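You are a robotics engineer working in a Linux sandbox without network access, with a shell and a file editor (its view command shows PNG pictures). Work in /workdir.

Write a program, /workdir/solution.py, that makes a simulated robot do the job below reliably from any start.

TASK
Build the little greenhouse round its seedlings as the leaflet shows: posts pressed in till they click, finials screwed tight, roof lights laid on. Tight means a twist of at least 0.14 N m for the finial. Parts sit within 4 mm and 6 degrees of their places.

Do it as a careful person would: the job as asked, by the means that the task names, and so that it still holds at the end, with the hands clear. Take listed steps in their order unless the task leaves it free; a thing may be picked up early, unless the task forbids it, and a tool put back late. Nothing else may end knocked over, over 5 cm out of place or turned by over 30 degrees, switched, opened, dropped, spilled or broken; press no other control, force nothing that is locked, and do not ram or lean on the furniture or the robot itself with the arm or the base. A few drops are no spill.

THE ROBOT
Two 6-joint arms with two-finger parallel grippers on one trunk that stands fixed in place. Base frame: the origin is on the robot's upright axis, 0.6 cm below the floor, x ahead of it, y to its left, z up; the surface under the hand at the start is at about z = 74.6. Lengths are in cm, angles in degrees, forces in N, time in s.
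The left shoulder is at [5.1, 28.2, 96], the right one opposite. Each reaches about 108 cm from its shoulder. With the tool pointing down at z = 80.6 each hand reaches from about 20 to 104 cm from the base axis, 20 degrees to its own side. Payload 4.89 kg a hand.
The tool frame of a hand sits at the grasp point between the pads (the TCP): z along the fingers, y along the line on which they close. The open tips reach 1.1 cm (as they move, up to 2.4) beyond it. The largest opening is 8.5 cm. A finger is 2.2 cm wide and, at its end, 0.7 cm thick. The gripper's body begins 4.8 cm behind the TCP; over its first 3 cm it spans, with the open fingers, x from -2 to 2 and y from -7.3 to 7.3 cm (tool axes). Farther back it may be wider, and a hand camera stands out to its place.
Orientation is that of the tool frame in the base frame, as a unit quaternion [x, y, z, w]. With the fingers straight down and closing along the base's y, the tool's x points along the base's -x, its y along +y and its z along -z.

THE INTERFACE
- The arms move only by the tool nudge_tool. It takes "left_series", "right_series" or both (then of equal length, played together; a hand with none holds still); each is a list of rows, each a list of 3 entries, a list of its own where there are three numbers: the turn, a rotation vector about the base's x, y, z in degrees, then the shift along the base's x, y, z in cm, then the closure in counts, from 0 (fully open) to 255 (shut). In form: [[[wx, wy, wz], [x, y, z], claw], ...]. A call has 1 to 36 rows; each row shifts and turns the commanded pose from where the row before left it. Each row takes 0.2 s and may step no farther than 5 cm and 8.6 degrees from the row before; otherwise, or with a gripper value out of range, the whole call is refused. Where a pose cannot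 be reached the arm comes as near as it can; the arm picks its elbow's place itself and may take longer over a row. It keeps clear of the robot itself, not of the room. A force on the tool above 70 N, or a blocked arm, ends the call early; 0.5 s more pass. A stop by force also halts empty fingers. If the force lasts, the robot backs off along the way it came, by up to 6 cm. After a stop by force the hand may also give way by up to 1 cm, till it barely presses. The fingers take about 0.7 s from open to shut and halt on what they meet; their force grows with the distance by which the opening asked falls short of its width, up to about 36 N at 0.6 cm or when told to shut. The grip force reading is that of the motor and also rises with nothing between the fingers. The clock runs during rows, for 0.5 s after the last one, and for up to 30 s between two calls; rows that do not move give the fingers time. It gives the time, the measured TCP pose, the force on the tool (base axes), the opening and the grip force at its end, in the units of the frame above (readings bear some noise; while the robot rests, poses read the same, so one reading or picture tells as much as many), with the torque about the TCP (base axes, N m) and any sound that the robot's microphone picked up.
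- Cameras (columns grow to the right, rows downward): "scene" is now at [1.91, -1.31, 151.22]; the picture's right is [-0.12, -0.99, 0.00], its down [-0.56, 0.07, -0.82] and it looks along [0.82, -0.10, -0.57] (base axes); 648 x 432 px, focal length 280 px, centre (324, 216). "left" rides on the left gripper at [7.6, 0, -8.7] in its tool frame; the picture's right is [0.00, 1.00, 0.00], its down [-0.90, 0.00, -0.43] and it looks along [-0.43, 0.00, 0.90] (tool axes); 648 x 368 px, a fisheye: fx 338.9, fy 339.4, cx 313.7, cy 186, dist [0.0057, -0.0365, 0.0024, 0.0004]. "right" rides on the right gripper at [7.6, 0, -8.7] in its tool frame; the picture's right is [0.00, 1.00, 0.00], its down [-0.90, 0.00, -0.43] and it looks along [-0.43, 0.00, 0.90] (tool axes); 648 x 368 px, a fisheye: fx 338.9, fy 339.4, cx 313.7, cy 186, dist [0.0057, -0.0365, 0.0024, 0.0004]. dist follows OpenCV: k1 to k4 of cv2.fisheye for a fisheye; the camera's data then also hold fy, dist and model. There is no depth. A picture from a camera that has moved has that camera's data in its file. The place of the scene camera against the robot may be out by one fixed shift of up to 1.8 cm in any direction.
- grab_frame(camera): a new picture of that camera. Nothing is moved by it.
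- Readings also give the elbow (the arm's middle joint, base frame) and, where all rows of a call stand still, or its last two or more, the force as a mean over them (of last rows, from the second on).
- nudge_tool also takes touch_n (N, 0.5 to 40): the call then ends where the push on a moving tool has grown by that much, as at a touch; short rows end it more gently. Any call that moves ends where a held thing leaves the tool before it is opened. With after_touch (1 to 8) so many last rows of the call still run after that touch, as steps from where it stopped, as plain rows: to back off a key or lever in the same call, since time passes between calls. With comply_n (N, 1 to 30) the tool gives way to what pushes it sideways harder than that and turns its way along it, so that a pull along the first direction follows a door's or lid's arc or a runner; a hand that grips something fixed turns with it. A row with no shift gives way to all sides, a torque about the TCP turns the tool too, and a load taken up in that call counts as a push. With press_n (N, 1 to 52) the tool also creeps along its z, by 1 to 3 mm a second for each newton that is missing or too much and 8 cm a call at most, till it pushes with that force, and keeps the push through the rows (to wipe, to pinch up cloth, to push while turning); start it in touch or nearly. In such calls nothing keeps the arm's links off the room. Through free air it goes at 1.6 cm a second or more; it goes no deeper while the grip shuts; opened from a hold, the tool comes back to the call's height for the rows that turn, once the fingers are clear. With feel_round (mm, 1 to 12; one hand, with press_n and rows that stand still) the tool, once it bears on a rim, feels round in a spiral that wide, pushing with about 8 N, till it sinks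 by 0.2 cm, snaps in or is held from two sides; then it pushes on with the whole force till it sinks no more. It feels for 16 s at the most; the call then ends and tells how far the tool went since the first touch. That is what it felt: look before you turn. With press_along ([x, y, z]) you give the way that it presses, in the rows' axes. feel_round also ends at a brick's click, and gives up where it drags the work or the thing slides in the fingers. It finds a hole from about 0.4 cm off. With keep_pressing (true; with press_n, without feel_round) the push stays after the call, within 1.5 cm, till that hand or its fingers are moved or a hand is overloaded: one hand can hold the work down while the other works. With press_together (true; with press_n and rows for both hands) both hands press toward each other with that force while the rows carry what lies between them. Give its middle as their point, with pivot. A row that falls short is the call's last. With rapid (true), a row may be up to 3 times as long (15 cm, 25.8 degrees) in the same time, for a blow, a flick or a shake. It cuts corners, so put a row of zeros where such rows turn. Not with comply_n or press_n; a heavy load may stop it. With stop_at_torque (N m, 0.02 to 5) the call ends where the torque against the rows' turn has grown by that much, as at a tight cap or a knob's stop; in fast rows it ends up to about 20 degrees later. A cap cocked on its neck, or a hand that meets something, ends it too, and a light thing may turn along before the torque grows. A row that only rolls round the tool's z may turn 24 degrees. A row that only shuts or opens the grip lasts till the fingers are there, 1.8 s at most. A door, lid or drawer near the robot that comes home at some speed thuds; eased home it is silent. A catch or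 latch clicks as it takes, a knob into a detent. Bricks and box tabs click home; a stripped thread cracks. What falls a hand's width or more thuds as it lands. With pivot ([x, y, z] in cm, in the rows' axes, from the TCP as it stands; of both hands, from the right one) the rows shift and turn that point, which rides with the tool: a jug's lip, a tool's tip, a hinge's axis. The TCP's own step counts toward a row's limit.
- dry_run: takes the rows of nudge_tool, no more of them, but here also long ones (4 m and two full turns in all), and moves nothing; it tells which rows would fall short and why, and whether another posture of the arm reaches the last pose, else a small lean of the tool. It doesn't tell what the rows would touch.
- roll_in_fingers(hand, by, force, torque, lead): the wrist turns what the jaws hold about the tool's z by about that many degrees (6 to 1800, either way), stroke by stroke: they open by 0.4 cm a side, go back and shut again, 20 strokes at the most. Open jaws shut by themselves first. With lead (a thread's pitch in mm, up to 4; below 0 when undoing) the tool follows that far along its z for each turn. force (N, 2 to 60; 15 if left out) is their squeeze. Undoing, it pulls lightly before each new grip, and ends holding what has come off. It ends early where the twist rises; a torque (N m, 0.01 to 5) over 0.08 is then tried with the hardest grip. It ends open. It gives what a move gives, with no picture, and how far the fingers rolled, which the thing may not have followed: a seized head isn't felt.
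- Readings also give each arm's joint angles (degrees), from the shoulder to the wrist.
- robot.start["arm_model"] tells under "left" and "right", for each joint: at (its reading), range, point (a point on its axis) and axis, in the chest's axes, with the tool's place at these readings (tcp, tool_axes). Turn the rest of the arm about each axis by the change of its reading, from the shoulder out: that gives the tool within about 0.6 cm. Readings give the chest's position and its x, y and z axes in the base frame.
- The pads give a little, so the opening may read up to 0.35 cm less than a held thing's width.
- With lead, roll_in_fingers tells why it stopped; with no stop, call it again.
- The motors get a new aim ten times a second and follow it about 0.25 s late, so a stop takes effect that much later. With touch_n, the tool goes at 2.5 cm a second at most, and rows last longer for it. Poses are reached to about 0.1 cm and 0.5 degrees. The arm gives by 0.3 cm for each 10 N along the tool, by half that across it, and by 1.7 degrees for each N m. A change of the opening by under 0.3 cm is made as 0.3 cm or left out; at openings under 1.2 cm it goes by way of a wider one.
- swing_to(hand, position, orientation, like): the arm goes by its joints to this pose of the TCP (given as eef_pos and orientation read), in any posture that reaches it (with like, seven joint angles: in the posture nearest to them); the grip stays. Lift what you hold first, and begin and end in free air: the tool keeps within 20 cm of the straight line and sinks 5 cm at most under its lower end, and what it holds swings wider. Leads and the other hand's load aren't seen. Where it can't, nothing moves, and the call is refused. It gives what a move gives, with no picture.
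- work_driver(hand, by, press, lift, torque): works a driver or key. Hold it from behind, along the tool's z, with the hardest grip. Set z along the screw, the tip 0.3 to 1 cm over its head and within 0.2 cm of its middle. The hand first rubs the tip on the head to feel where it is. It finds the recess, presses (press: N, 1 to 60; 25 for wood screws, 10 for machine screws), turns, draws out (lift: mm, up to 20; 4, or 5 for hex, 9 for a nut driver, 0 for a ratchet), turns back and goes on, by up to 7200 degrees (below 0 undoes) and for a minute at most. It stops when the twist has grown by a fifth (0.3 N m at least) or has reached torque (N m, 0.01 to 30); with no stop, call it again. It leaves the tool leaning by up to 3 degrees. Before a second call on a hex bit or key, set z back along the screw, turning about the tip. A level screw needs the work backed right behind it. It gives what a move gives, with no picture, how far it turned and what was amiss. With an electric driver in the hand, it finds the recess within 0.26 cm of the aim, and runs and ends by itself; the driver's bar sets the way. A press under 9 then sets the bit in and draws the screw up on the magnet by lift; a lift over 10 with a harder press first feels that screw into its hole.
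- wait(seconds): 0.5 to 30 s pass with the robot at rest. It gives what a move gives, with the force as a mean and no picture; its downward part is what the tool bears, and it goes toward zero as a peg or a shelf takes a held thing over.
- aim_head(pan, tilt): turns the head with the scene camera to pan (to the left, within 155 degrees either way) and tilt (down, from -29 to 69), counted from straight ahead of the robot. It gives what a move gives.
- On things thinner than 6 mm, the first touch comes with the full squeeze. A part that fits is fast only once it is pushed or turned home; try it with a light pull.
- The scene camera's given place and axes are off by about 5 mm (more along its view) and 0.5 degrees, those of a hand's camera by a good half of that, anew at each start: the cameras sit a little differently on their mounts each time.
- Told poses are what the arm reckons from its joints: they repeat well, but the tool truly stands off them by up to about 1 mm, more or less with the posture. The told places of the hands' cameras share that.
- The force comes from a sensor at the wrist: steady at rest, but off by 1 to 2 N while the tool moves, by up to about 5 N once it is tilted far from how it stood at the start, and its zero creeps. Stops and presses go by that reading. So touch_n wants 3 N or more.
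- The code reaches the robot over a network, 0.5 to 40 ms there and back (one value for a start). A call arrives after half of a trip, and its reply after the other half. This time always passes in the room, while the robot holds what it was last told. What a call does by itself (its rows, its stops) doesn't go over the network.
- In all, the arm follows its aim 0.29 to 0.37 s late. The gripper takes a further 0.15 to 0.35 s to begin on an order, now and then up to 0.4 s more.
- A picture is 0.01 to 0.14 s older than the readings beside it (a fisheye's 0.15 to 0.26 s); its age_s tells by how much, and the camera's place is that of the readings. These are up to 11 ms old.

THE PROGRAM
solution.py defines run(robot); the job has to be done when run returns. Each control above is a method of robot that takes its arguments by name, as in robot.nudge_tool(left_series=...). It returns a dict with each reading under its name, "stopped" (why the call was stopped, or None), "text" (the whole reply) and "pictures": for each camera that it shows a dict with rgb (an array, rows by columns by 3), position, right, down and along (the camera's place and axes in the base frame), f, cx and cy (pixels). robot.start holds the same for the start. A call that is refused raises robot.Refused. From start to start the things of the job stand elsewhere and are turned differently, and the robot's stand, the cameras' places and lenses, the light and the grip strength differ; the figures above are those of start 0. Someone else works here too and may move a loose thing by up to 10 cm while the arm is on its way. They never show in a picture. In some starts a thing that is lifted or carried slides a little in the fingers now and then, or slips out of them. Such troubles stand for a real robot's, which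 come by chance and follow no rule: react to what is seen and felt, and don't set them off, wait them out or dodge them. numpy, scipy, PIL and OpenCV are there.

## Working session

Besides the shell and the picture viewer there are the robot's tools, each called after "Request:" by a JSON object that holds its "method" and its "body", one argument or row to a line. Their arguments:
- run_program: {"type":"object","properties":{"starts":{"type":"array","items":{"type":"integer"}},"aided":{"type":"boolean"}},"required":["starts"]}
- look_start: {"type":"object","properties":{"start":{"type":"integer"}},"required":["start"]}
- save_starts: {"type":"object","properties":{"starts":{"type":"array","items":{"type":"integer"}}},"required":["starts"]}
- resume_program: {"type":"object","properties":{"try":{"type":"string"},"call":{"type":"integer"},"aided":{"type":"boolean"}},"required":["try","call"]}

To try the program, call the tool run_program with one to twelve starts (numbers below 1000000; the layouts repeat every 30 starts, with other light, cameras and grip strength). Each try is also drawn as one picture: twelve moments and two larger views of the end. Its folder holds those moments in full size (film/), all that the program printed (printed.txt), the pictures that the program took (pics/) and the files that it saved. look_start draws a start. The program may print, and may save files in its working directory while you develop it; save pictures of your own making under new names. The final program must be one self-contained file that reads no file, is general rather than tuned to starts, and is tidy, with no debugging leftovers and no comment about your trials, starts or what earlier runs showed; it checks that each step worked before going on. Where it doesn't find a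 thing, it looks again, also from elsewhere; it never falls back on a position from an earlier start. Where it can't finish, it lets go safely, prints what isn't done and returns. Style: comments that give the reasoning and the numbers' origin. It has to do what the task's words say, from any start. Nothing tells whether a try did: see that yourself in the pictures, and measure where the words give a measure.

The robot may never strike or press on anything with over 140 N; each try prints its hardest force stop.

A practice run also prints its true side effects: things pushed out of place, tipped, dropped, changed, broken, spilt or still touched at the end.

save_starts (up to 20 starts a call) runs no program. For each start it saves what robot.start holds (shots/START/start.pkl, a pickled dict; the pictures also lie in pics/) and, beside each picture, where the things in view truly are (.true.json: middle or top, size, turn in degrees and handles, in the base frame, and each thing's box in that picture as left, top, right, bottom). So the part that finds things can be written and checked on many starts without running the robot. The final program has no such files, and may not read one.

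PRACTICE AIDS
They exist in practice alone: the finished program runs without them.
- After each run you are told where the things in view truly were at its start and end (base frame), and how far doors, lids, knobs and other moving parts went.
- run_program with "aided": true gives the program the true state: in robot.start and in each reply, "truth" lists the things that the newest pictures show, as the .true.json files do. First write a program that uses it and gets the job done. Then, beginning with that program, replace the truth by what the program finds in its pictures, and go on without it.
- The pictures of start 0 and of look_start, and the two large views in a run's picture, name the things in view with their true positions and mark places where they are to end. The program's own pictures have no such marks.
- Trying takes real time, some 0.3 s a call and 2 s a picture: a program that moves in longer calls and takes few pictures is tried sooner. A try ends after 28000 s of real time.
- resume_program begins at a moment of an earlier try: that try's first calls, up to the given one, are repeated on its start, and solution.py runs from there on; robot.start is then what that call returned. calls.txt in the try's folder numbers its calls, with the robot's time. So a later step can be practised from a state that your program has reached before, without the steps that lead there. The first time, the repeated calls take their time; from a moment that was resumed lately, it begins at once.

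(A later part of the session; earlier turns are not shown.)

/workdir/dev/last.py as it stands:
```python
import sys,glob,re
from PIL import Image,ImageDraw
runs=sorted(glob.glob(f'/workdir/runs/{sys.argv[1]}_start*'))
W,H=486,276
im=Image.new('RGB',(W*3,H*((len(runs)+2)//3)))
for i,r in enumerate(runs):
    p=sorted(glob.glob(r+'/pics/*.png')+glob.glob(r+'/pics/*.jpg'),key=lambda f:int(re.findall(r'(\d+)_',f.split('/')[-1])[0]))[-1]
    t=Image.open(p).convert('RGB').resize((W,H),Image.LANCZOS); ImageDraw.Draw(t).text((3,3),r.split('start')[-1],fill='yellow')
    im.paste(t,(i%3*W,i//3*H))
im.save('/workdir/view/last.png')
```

Request:
{"method": "run_program", "body": {
  "starts": [740,741,742,743,744,745,746,747,748,749]
}}

```text
start 740: the program ran to its end; ended at 1548 s after 708 calls; force stops 0; side effects: none; picture: runs/048_start740/film.png
truly, at the start (base frame, cm): greenhouse plinth middle [91.3, -13.8, 75.5], turned 88.0 degrees; potted seedling middle [76.1, -8.6, 77.4], turned 141.0 degrees; potted seedling middle [71.4, -29.8, 77.4], turned 118.0 degrees; potted seedling middle [61.0, -21.7, 77.4], turned -72.0 degrees; potted seedling middle [73.9, -22.1, 77.4], turned -177.0 degrees; potted seedling middle [79.3, -41.0, 77.4], turned -40.0 degrees; long pane middle [99.4, 20.4, 79.8], turned -89.0 degrees; short pane middle [90.4, 20.3, 79.8], turned -89.0 degrees; long pane middle [94.9, 20.3, 79.8], turned -89.0 degrees; short pane middle [85.9, 20.2, 79.8], turned -89.0 degrees; gable middle [67.1, 15.3, 77.6], turned -167.0 degrees; roof light middle [87.5, -39.8, 75.7], turned -86.0 degrees; gable middle [76.9, 34.3, 77.6], turned 83.0 degrees; roof light middle [110.6, -43.4, 75.7], turned -62.0 degrees; ridge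 beam middle [68.0, -12.6, 74.8], turned -87.0 degrees; corner post middle [78.3, 20.2, 80.9], turned -91.0 degrees
truly, at the end (base frame, cm): greenhouse plinth middle [71.8, -9.8, 75.5], turned 87.0 degrees; potted seedling middle [75.0, -4.0, 78.6], turned 151.0 degrees; potted seedling middle [71.9, -9.8, 78.6], turned 133.0 degrees; potted seedling middle [68.7, -15.7, 78.6], turned -59.0 degrees; potted seedling middle [69.4, -3.7, 78.6], turned -78.0 degrees; potted seedling middle [74.4, -16.0, 78.6], turned -44.0 degrees; long pane middle [65.5, -9.4, 81.6], turned -93.0 degrees; short pane middle [72.3, 0.0, 81.6], turned -3.0 degrees; long pane middle [78.1, -10.1, 81.6], turned -93.0 degrees; short pane middle [71.3, -19.6, 81.6], turned -3.0 degrees; gable middle [71.4, -19.6, 90.0], turned 87.0 degrees; roof light middle [76.8, -10.1, 90.2], turned -93.0 degrees; gable middle [72.3, 0.0, 90.0], turned 87.0 degrees; roof light middle [66.9, -9.4, 90.2], turned 87.0 degrees; ridge beam middle [71.9, -9.9, 92.0], turned -93.0 degrees; corner post middle [66.1, 0.3, 81.5], turned -93.0 degrees
a pot is not seen; trying again
the finial has slipped out; trying again
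The greenhouse is built.

start 741: the program ran to its end; ended at 1321 s after 603 calls; force stops 0; side effects: none; picture: runs/048_start741/film.png
truly, at the start (base frame, cm): greenhouse plinth middle [88.4, -9.5, 76.2], turned 2.0 degrees; potted seedling middle [78.5, -26.5, 78.1], turned -73.0 degrees; potted seedling middle [76.8, -33.8, 78.1], turned -41.0 degrees; potted seedling middle [81.1, -40.7, 78.1], turned -89.0 degrees; potted seedling middle [77.0, -51.1, 78.1], turned -33.0 degrees; potted seedling middle [71.6, -42.0, 78.1], turned -50.0 degrees; long pane middle [105.4, 22.9, 80.5], turned -107.0 degrees; short pane middle [96.8, 25.6, 80.5], turned -107.0 degrees; long pane middle [101.1, 24.2, 80.5], turned -107.0 degrees; short pane middle [92.5, 26.9, 80.5], turned -107.0 degrees; gable middle [69.4, 14.7, 78.2], turned -7.0 degrees; roof light middle [89.5, -36.1, 76.4], turned -93.0 degrees; gable middle [77.5, 39.0, 78.2], turned -73.0 degrees; roof light middle [100.1, -39.7, 76.4], turned -91.0 degrees; ridge beam middle [71.7, -8.8, 75.5], turned -82.0 degrees; corner post middle [83.6, 30.4, 81.6], turned -87.0 degrees
truly, at the end (base frame, cm): greenhouse plinth middle [76.7, -1.6, 76.2], turned 91.0 degrees; potted seedling middle [79.5, 4.5, 79.3], turned -72.0 degrees; potted seedling middle [73.8, 4.4, 79.3], turned 128.0 degrees; potted seedling middle [74.2, -7.7, 79.3], turned -57.0 degrees; potted seedling middle [76.8, -1.6, 79.3], turned -1.0 degrees; potted seedling middle [79.7, -7.5, 79.3], turned -62.0 degrees; long pane middle [70.4, -1.7, 82.3], turned 91.0 degrees; short pane middle [76.9, -11.5, 82.3], turned -179.0 degrees; long pane middle [83.0, -1.5, 82.3], turned 91.0 degrees; short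 pane middle [76.4, 8.2, 82.3], turned -179.0 degrees; gable middle [76.4, 8.2, 90.6], turned 91.0 degrees; roof light middle [81.7, -1.5, 90.8], turned -88.0 degrees; gable middle [77.0, -11.4, 90.6], turned -89.0 degrees; roof light middle [71.7, -1.7, 90.8], turned 92.0 degrees; ridge beam middle [76.7, -1.5, 92.6], turned -88.0 degrees; corner post middle [70.2, 8.0, 82.2], turned -89.0 degrees
the pot is not where it was; trying again
The greenhouse is built.

start 742: the program ran to its end; ended at 1232 s after 566 calls; force stops 0; side effects: none; picture: runs/048_start742/film.png
truly, at the start (base frame, cm): greenhouse plinth middle [88.4, -12.2, 75.5], turned 2.0 degrees; potted seedling middle [73.0, -25.0, 77.4], turned -8.0 degrees; potted seedling middle [76.1, -51.8, 77.4], turned -163.0 degrees; potted seedling middle [107.2, -36.4, 77.4], turned -11.0 degrees; potted seedling middle [63.9, -30.7, 77.4], turned -154.0 degrees; potted seedling middle [70.7, -38.4, 77.4], turned 108.0 degrees; long pane middle [105.1, 23.1, 79.8], turned -85.0 degrees; short pane middle [96.1, 22.3, 79.8], turned -85.0 degrees; long pane middle [100.6, 22.7, 79.8], turned -85.0 degrees; short pane middle [91.6, 21.9, 79.8], turned -85.0 degrees; gable middle [67.5, 27.7, 77.6], turned 175.0 degrees; roof light middle [84.4, -34.6, 75.7], turned -95.0 degrees; gable middle [72.6, 18.1, 77.6], turned -1.0 degrees; roof light middle [97.2, -36.6, 75.7], turned -92.0 degrees; ridge beam middle [68.3, -3.7, 74.8], turned 74.0 degrees; corner post middle [84.5, 32.4, 80.9], turned -108.0 degrees
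truly, at the end (base frame, cm): greenhouse plinth middle [72.2, -5.6, 75.5], turned 91.0 degrees; potted seedling middle [75.3, -11.6, 78.6], turned -38.0 degrees; potted seedling middle [69.6, -11.7, 78.6], turned -130.0 degrees; potted seedling middle [69.4, 0.4, 78.6], turned -56.0 degrees; potted seedling middle [72.2, -5.6, 78.6], turned -136.0 degrees; potted seedling middle [74.9, 0.4, 78.6], turned 155.0 degrees; long pane middle [66.0, -5.7, 81.6], turned -89.0 degrees; short pane middle [72.4, -15.4, 81.6], turned 1.0 degrees; long pane middle [78.5, -5.5, 81.6], turned -89.0 degrees; short pane middle [72.0, 4.2, 81.6], turned -179.0 degrees; gable middle [72.0, 4.2, 90.0], turned 91.0 degrees; roof light middle [77.2, -5.5, 90.1], turned -89.0 degrees; gable middle [72.5, -15.4, 90.0], turned 91.0 degrees; roof light middle [67.3, -5.9, 90.1], turned 91.0 degrees; ridge beam middle [72.2, -5.5, 91.9], turned 92.0 degrees; corner post middle [66.2, -15.5, 81.5], turned -179.0 degrees
the finial is not where it was; trying again
The greenhouse is built.

start 743: the program ran to its end; ended at 1325 s after 593 calls; force stops 0; side effects: none; picture: runs/048_start743/film.png
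truly, at the start (base frame, cm): greenhouse plinth middle [88.3, -4.7, 75.0], turned 173.0 degrees; potted seedling middle [87.3, -19.4, 76.9], turned 69.0 degrees; potted seedling middle [76.9, -41.9, 76.9], turned 160.0 degrees; potted seedling middle [68.1, -14.8, 76.9], turned 19.0 degrees; potted seedling middle [77.5, -31.5, 76.9], turned 60.0 degrees; potted seedling middle [65.9, -32.3, 76.9], turned 117.0 degrees; long pane middle [104.3, 22.9, 79.3], turned -97.0 degrees; short pane middle [95.4, 24.0, 79.3], turned -97.0 degrees; long pane middle [99.9, 23.5, 79.3], turned -97.0 degrees; short pane middle [90.9, 24.6, 79.3], turned -97.0 degrees; gable middle [70.2, 25.6, 77.1], turned 175.0 degrees; roof light middle [87.5, -34.3, 75.2], turned -93.0 degrees; gable middle [74.5, 25.4, 77.1], turned 1.0 degrees; roof light middle [99.2, -46.6, 75.2], turned -112.0 degrees; ridge beam middle [78.1, 9.4, 74.3], turned 177.0 degrees; corner post middle [82.2, 35.7, 80.4], turned -92.0 degrees
truly, at the end (base frame, cm): greenhouse plinth middle [79.8, 1.2, 75.0], turned 98.0 degrees; potted seedling middle [76.2, 6.7, 78.1], turned 62.0 degrees; potted seedling middle [78.0, -5.1, 78.1], turned -161.0 degrees; potted seedling middle [79.8, 1.2, 78.1], turned 28.0 degrees; potted seedling middle [81.7, 7.5, 78.1], turned 99.0 degrees; potted seedling middle [83.5, -4.4, 78.1], turned 99.0 degrees; long pane middle [73.6, 0.3, 81.1], turned -82.0 degrees; short pane middle [81.2, -8.5, 81.1], turned 9.0 degrees; long pane middle [86.1, 2.2, 81.1], turned -82.0 degrees; short pane middle [78.4, 11.0, 81.1], turned -172.0 degrees; gable middle [81.2, -8.4, 89.5], turned 99.0 degrees; roof light middle [84.7, 1.9, 89.7], turned -82.0 degrees; gable middle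 [78.4, 10.8, 89.5], turned 98.0 degrees; roof light middle [74.9, 0.5, 89.7], turned 98.0 degrees; ridge beam middle [79.8, 1.2, 91.5], turned -81.0 degrees; corner post middle [87.5, -7.6, 81.0], turned -172.0 degrees
the pot is not where it was; trying again
The greenhouse is built.

start 744: the program ran to its end; ended at 1321 s after 576 calls; force stops 0; side effects: none; picture: runs/048_start744/film.png
truly, at the start (base frame, cm): greenhouse plinth middle [88.3, 5.5, 75.7], turned -72.0 degrees; potted seedling middle [75.2, -15.4, 77.6], turned 106.0 degrees; potted seedling middle [83.3, -18.9, 77.6], turned 91.0 degrees; potted seedling middle [84.9, -29.4, 77.6], turned -92.0 degrees; potted seedling middle [71.2, -24.8, 77.6], turned -107.0 degrees; potted seedling middle [73.4, -39.9, 77.6], turned -20.0 degrees; long pane middle [101.0, 36.2, 80.0], turned -82.0 degrees; short pane middle [92.1, 34.9, 80.0], turned -82.0 degrees; long pane middle [96.6, 35.6, 80.0], turned -82.0 degrees; short pane middle [87.6, 34.3, 80.0], turned -82.0 degrees; gable middle [83.4, 48.1, 77.8], turned 111.0 degrees; roof light middle [93.0, -27.1, 75.9], turned -83.0 degrees; gable middle [70.7, 33.7, 77.8], turned -16.0 degrees; roof light middle [105.6, -26.0, 75.9], turned -96.0 degrees; ridge beam middle [72.7, 5.1, 75.0], turned -83.0 degrees; corner post middle [78.9, 38.8, 81.1], turned -87.0 degrees
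truly, at the end (base frame, cm): greenhouse plinth middle [80.3, 6.9, 75.7], turned -87.0 degrees; potted seedling middle [80.3, 7.0, 78.8], turned 124.0 degrees; potted seedling middle [77.2, 12.8, 78.8], turned 66.0 degrees; potted seedling middle [77.9, 0.8, 78.8], turned -74.0 degrees; potted seedling middle [83.5, 1.1, 78.8], turned -87.0 degrees; potted seedling middle [82.7, 13.0, 78.8], turned 28.0 degrees; long pane middle [74.0, 6.6, 81.8], turned -87.0 degrees; short pane middle [80.9, -2.9, 81.8], turned 3.0 degrees; long pane middle [86.6, 7.3, 81.8], turned -87.0 degrees; short pane middle [79.7, 16.6, 81.8], turned 3.0 degrees; gable middle [80.9, -2.9, 90.2], turned 93.0 degrees; roof light middle [85.3, 7.1, 90.4], turned -86.0 degrees; gable middle [79.7, 16.6, 90.2], turned -87.0 degrees; roof light middle [75.4, 6.5, 90.4], turned 94.0 degrees; ridge beam middle [80.3, 6.8, 92.2], turned -86.0 degrees; corner post middle [86.0, 17.0, 81.7], turned -177.0 degrees
the long pane has slipped out; trying again
The greenhouse is built.

start 745: the program ran to its end; ended at 1286 s after 584 calls; force stops 0; side effects: none; picture: runs/048_start745/film.png
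truly, at the start (base frame, cm): greenhouse plinth middle [81.1, -15.7, 74.7], turned -94.0 degrees; potted seedling middle [65.8, -23.2, 76.6], turned 168.0 degrees; potted seedling middle [69.3, -41.9, 76.6], turned -71.0 degrees; potted seedling middle [62.7, -48.7, 76.6], turned 153.0 degrees; potted seedling middle [90.5, -56.4, 76.6], turned -147.0 degrees; potted seedling middle [65.5, -34.4, 76.6], turned 170.0 degrees; long pane middle [99.9, 10.7, 79.0], turned -96.0 degrees; short pane middle [90.9, 11.6, 79.0], turned -96.0 degrees; long pane middle [95.4, 11.1, 79.0], turned -96.0 degrees; short pane middle [86.5, 12.0, 79.0], turned -96.0 degrees; gable middle [66.6, 18.3, 76.8], turned 7.0 degrees; roof light middle [80.0, -41.4, 74.9], turned -104.0 degrees; gable middle [72.4, 18.2, 76.8], turned -4.0 degrees; roof light middle [98.0, -46.4, 74.9], turned 167.0 degrees; ridge beam middle [65.6, -6.0, 74.0], turned -76.0 degrees; corner post middle [78.8, 25.7, 80.1], turned -95.0 degrees
truly, at the end (base frame, cm): greenhouse plinth middle [69.5, -11.6, 74.7], turned -94.0 degrees; potted seedling middle [67.2, -5.4, 77.8], turned -45.0 degrees; potted seedling middle [69.5, -11.5, 77.8], turned -45.0 degrees; potted seedling middle [66.4, -17.5, 77.8], turned 180.0 degrees; potted seedling middle [72.0, -17.8, 77.8], turned -165.0 degrees; potted seedling middle [72.7, -5.8, 77.8], turned -164.0 degrees; long pane middle [63.2, -11.2, 80.8], turned 86.0 degrees; short pane middle [68.9, -21.4, 80.8], turned 176.0 degrees; long pane middle [75.8, -12.0, 80.8], turned 86.0 degrees; short pane middle [70.1, -1.9, 80.8], turned 176.0 degrees; gable middle [68.9, -21.4, 89.2], turned 86.0 degrees; roof light middle [74.5, -11.9, 89.4], turned -93.0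 degrees; gable middle [70.1, -1.8, 89.2], turned 86.0 degrees; roof light middle [64.5, -11.3, 89.4], turned -93.0 degrees; ridge beam middle [69.6, -11.6, 91.2], turned -93.0 degrees; corner post middle [76.4, -2.2, 80.7], turned 176.0 degrees
the short pane has moved; trying again
The greenhouse is built.

start 746: the program ran to its end; ended at 1193 s after 508 calls; force stops 0; side effects: none; picture: runs/048_start746/film.png
truly, at the start (base frame, cm): greenhouse plinth middle [79.7, 5.3, 75.5], turned -89.0 degrees; potted seedling middle [99.1, 4.4, 77.4], turned 131.0 degrees; potted seedling middle [72.5, -39.6, 77.4], turned -131.0 degrees; potted seedling middle [85.7, -45.8, 77.4], turned -142.0 degrees; potted seedling middle [74.8, -23.0, 77.4], turned -128.0 degrees; potted seedling middle [63.7, -26.5, 77.4], turned -76.0 degrees; long pane middle [98.8, 29.4, 79.8], turned -94.0 degrees; short pane middle [89.9, 30.0, 79.8], turned -94.0 degrees; long pane middle [94.3, 29.7, 79.8], turned -94.0 degrees; short pane middle [85.4, 30.3, 79.8], turned -94.0 degrees; gable middle [64.3, 27.6, 77.5], turned -178.0 degrees; roof light middle [84.3, -26.4, 75.7], turned -93.0 degrees; gable middle [68.6, 27.4, 77.5], turned -1.0 degrees; roof light middle [95.9, -21.8, 75.7], turned -89.0 degrees; ridge beam middle [66.3, -8.3, 74.8], turned 80.0 degrees; corner post middle [75.9, 39.0, 80.9], turned -82.0 degrees
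truly, at the end (base frame, cm): greenhouse plinth middle [79.7, 5.3, 75.5], turned -90.0 degrees; potted seedling middle [76.8, 11.3, 78.6], turned 132.0 degrees; potted seedling middle [82.4, 11.3, 78.6], turned -86.0 degrees; potted seedling middle [82.6, -0.6, 78.6], turned -155.0 degrees; potted seedling middle [77.0, -0.7, 78.6], turned -98.0 degrees; potted seedling middle [79.7, 5.3, 78.6], turned -45.0 degrees; long pane middle [73.4, 5.3, 81.6], turned -89.0 degrees; short pane middle [79.7, -4.5, 81.6], turned 1.0 degrees; long pane middle [86.0, 5.4, 81.6], turned -89.0 degrees; short pane middle [79.6, 15.1, 81.6], turned 0.0 degrees; gable middle [79.7, -4.5, 90.0], turned -90.0 degrees; roof light middle [84.6, 5.3, 90.1], turned -90.0 degrees; gable middle [79.6, 15.0, 90.0], turned -90.0 degrees; roof light middle [74.7, 5.2, 90.1], turned 90.0 degrees; ridge beam middle [79.6, 5.3, 91.9], turned -90.0 degrees; corner post middle [73.3, 15.1, 81.5], turned -89.0 degrees
The greenhouse is built.

start 747: the program ran to its end; ended at 1279 s after 601 calls; force stops 0; side effects: none; picture: runs/048_start747/film.png
truly, at the start (base frame, cm): greenhouse plinth middle [83.0, -4.6, 75.6], turned -95.0 degrees; potted seedling middle [101.0, -11.7, 77.5], turned -95.0 degrees; potted seedling middle [103.5, -23.1, 77.5], turned -138.0 degrees; potted seedling middle [80.7, -26.0, 77.5], turned 100.0 degrees; potted seedling middle [66.8, -23.8, 77.5], turned -13.0 degrees; potted seedling middle [72.3, -40.3, 77.5], turned -1.0 degrees; long pane middle [98.6, 23.9, 80.0], turned -110.0 degrees; short pane middle [90.1, 27.1, 80.0], turned -110.0 degrees; long pane middle [94.4, 25.5, 80.0], turned -110.0 degrees; short pane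 middle [85.9, 28.6, 80.0], turned -110.0 degrees; gable middle [64.7, 17.5, 77.7], turned -5.0 degrees; roof light middle [84.2, -47.5, 75.8], turned 104.0 degrees; gable middle [69.7, 23.7, 77.7], turned -180.0 degrees; roof light middle [103.3, -41.3, 75.8], turned 50.0 degrees; ridge beam middle [69.3, -5.3, 74.9], turned -90.0 degrees; corner post middle [77.6, 29.6, 81.0], turned -87.0 degrees
truly, at the end (base frame, cm): greenhouse plinth middle [77.3, -2.6, 75.6], turned -95.0 degrees; potted seedling middle [75.0, 3.7, 78.7], turned -131.0 degrees; potted seedling middle [80.5, 3.1, 78.7], turned -113.0 degrees; potted seedling middle [77.4, -2.5, 78.7], turned 127.0 degrees; potted seedling middle [79.6, -8.8, 78.7], turned -47.0 degrees; potted seedling middle [74.1, -8.2, 78.7], turned 39.0 degrees; long pane middle [71.0, -2.1, 81.8], turned 85.0 degrees; short pane middle [76.5, -12.3, 81.8], turned 175.0 degrees; long pane middle [83.6, -3.0, 81.8], turned 85.0 degrees; short pane middle [78.1, 7.2, 81.8], turned 175.0 degrees; gable middle [76.6, -12.3, 90.1], turned -95.0 degrees; roof light middle [72.4, -2.2, 90.3], turned 86.0 degrees; gable middle [78.1, 7.2, 90.1], turned -95.0 degrees; roof light middle [82.3, -3.0, 90.3], turned 86.0 degrees; ridge beam middle [77.3, -2.5, 92.1], turned -94.0 degrees; corner post middle [71.8, 7.7, 81.7], turned -94.0 degrees
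the finial is not where it was; trying again
the short pane has slipped out; trying again
The greenhouse is built.

start 748: the program ran to its end; ended at 1287 s after 573 calls; force stops 0; side effects: none; picture: runs/048_start748/film.png
truly, at the start (base frame, cm): greenhouse plinth middle [81.1, -20.8, 75.6], turned 73.0 degrees; potted seedling middle [66.4, -39.5, 77.5], turned 170.0 degrees; potted seedling middle [73.0, -46.6, 77.5], turned -74.0 degrees; potted seedling middle [61.4, -61.1, 77.5], turned -53.0 degrees; potted seedling middle [63.6, -48.3, 77.5], turned 18.0 degrees; potted seedling middle [70.0, -57.6, 77.5], turned 88.0 degrees; long pane middle [100.5, 3.2, 79.9], turned -84.0 degrees; short pane middle [91.6, 2.3, 79.9], turned -84.0 degrees; long pane middle [96.0, 2.7, 79.9], turned -84.0 degrees; short pane middle [87.1, 1.8, 79.9], turned -84.0 degrees; gable middle [69.8, 8.3, 77.7], turned -6.0 degrees; roof light middle [81.6, -49.3, 75.8], turned -101.0 degrees; gable middle [73.8, 3.7, 77.7], turned -6.0 degrees; roof light middle [91.2, -51.5, 75.8], turned -95.0 degrees; ridge beam middle [65.2, -21.5, 74.9], turned -85.0 degrees; corner post middle [80.9, 12.1, 81.0], turned -96.0 degrees
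truly, at the end (base frame, cm): greenhouse plinth middle [74.9, -20.8, 75.6], turned 148.0 degrees; potted seedling middle [71.4, -15.3, 78.7], turned 153.0 degrees; potted seedling middle [74.9, -20.8, 78.7], turned -46.0 degrees; potted seedling middle [81.6, -21.7, 78.7], turned -25.0 degrees; potted seedling middle [68.3, -20.0, 78.7], turned 61.0 degrees; potted seedling middle [78.5, -26.3, 78.7], turned -168.0 degrees; long pane middle [78.2, -15.5, 81.7], turned -32.0 degrees; short pane middle [66.6, -15.7, 81.7], turned -122.0 degrees; long pane middle [71.5, -26.1, 81.7], turned -32.0 degrees; short pane middle [83.2, -26.1, 81.7], turned 58.0 degrees; gable middle [66.6, -15.7, 90.1], turned -33.0 degrees; roof light middle [77.5, -16.6, 90.2], turned -32.0 degrees; gable middle [83.2, -26.0, 90.1], turned -32.0 degrees; roof light middle [72.3, -25.0, 90.2], turned -32.0 degrees; ridge beam middle [74.8, -20.9, 92.0], turned 148.0 degrees; corner post middle [70.0, -10.3, 81.6], turned -122.0 degrees
the post has moved; trying again
the post has moved; trying again
The greenhouse is built.

start 749: the program ran to its end; ended at 1116 s after 473 calls; force stops 0; side effects: none; picture: runs/048_start749/film.png
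truly, at the start (base frame, cm): greenhouse plinth middle [76.8, 2.3, 74.7], turned 96.0 degrees; potted seedling middle [92.3, -13.7, 76.6], turned 95.0 degrees; potted seedling middle [90.2, -1.8, 76.6], turned 105.0 degrees; potted seedling middle [73.9, -48.8, 76.6], turned -74.0 degrees; potted seedling middle [72.2, -25.2, 76.6], turned 17.0 degrees; potted seedling middle [84.1, -16.8, 76.6], turned -154.0 degrees; long pane middle [93.9, 26.4, 79.0], turned -94.0 degrees; short pane middle [84.9, 27.0, 79.0], turned -94.0 degrees; long pane middle [89.4, 26.7, 79.0], turned -94.0 degrees; short pane middle [80.4, 27.3, 79.0], turned -94.0 degrees; gable middle [60.9, 17.8, 76.8], turned 21.0 degrees; roof light middle [84.8, -34.0, 74.9], turned 94.0 degrees; gable middle [66.0, 27.0, 76.8], turned 10.0 degrees; roof light middle [108.1, -28.3, 74.9], turned -63.0 degrees; ridge beam middle [62.8, -18.4, 74.0], turned 98.0 degrees; corner post middle [71.4, 35.8, 80.1], turned -83.0 degrees
truly, at the end (base frame, cm): greenhouse plinth middle [76.8, 2.3, 74.7], turned 96.0 degrees; potted seedling middle [79.0, 8.5, 77.8], turned 116.0 degrees; potted seedling middle [73.4, 8.0, 77.8], turned -113.0 degrees; potted seedling middle [76.9, 2.3, 77.8], turned -38.0 degrees; potted seedling middle [80.3, -3.4, 77.8], turned -9.0 degrees; potted seedling middle [74.7, -4.0, 77.8], turned -147.0 degrees; long pane middle [70.6, 1.7, 80.8], turned -84.0 degrees; short pane middle [75.9, 12.1, 80.8], turned -174.0 degrees; long pane middle [83.1, 3.0, 80.8], turned 96.0 degrees; short pane middle [77.8, -7.5, 80.8], turned -174.0 degrees; gable middle [77.9, -7.4, 89.2], turned 96.0 degrees; roof light middle [81.8, 2.9, 89.3], turned 96.0 degrees; gable middle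 [75.8, 12.1, 89.2], turned 95.0 degrees; roof light middle [71.9, 1.9, 89.3], turned 96.0 degrees; ridge beam middle [76.9, 2.3, 91.1], turned 96.0 degrees; corner post middle [69.6, 11.4, 80.7], turned -84.0 degrees
The greenhouse is built.
```

```bash
cd /workdir && cmp solution.py /tmp/solution_048_clean.py && echo same && wc solution.py && python dev/last.py 048 && ls view/last.png
```

```text
same
 1858 12715 97549 solution.py
view/last.png
```

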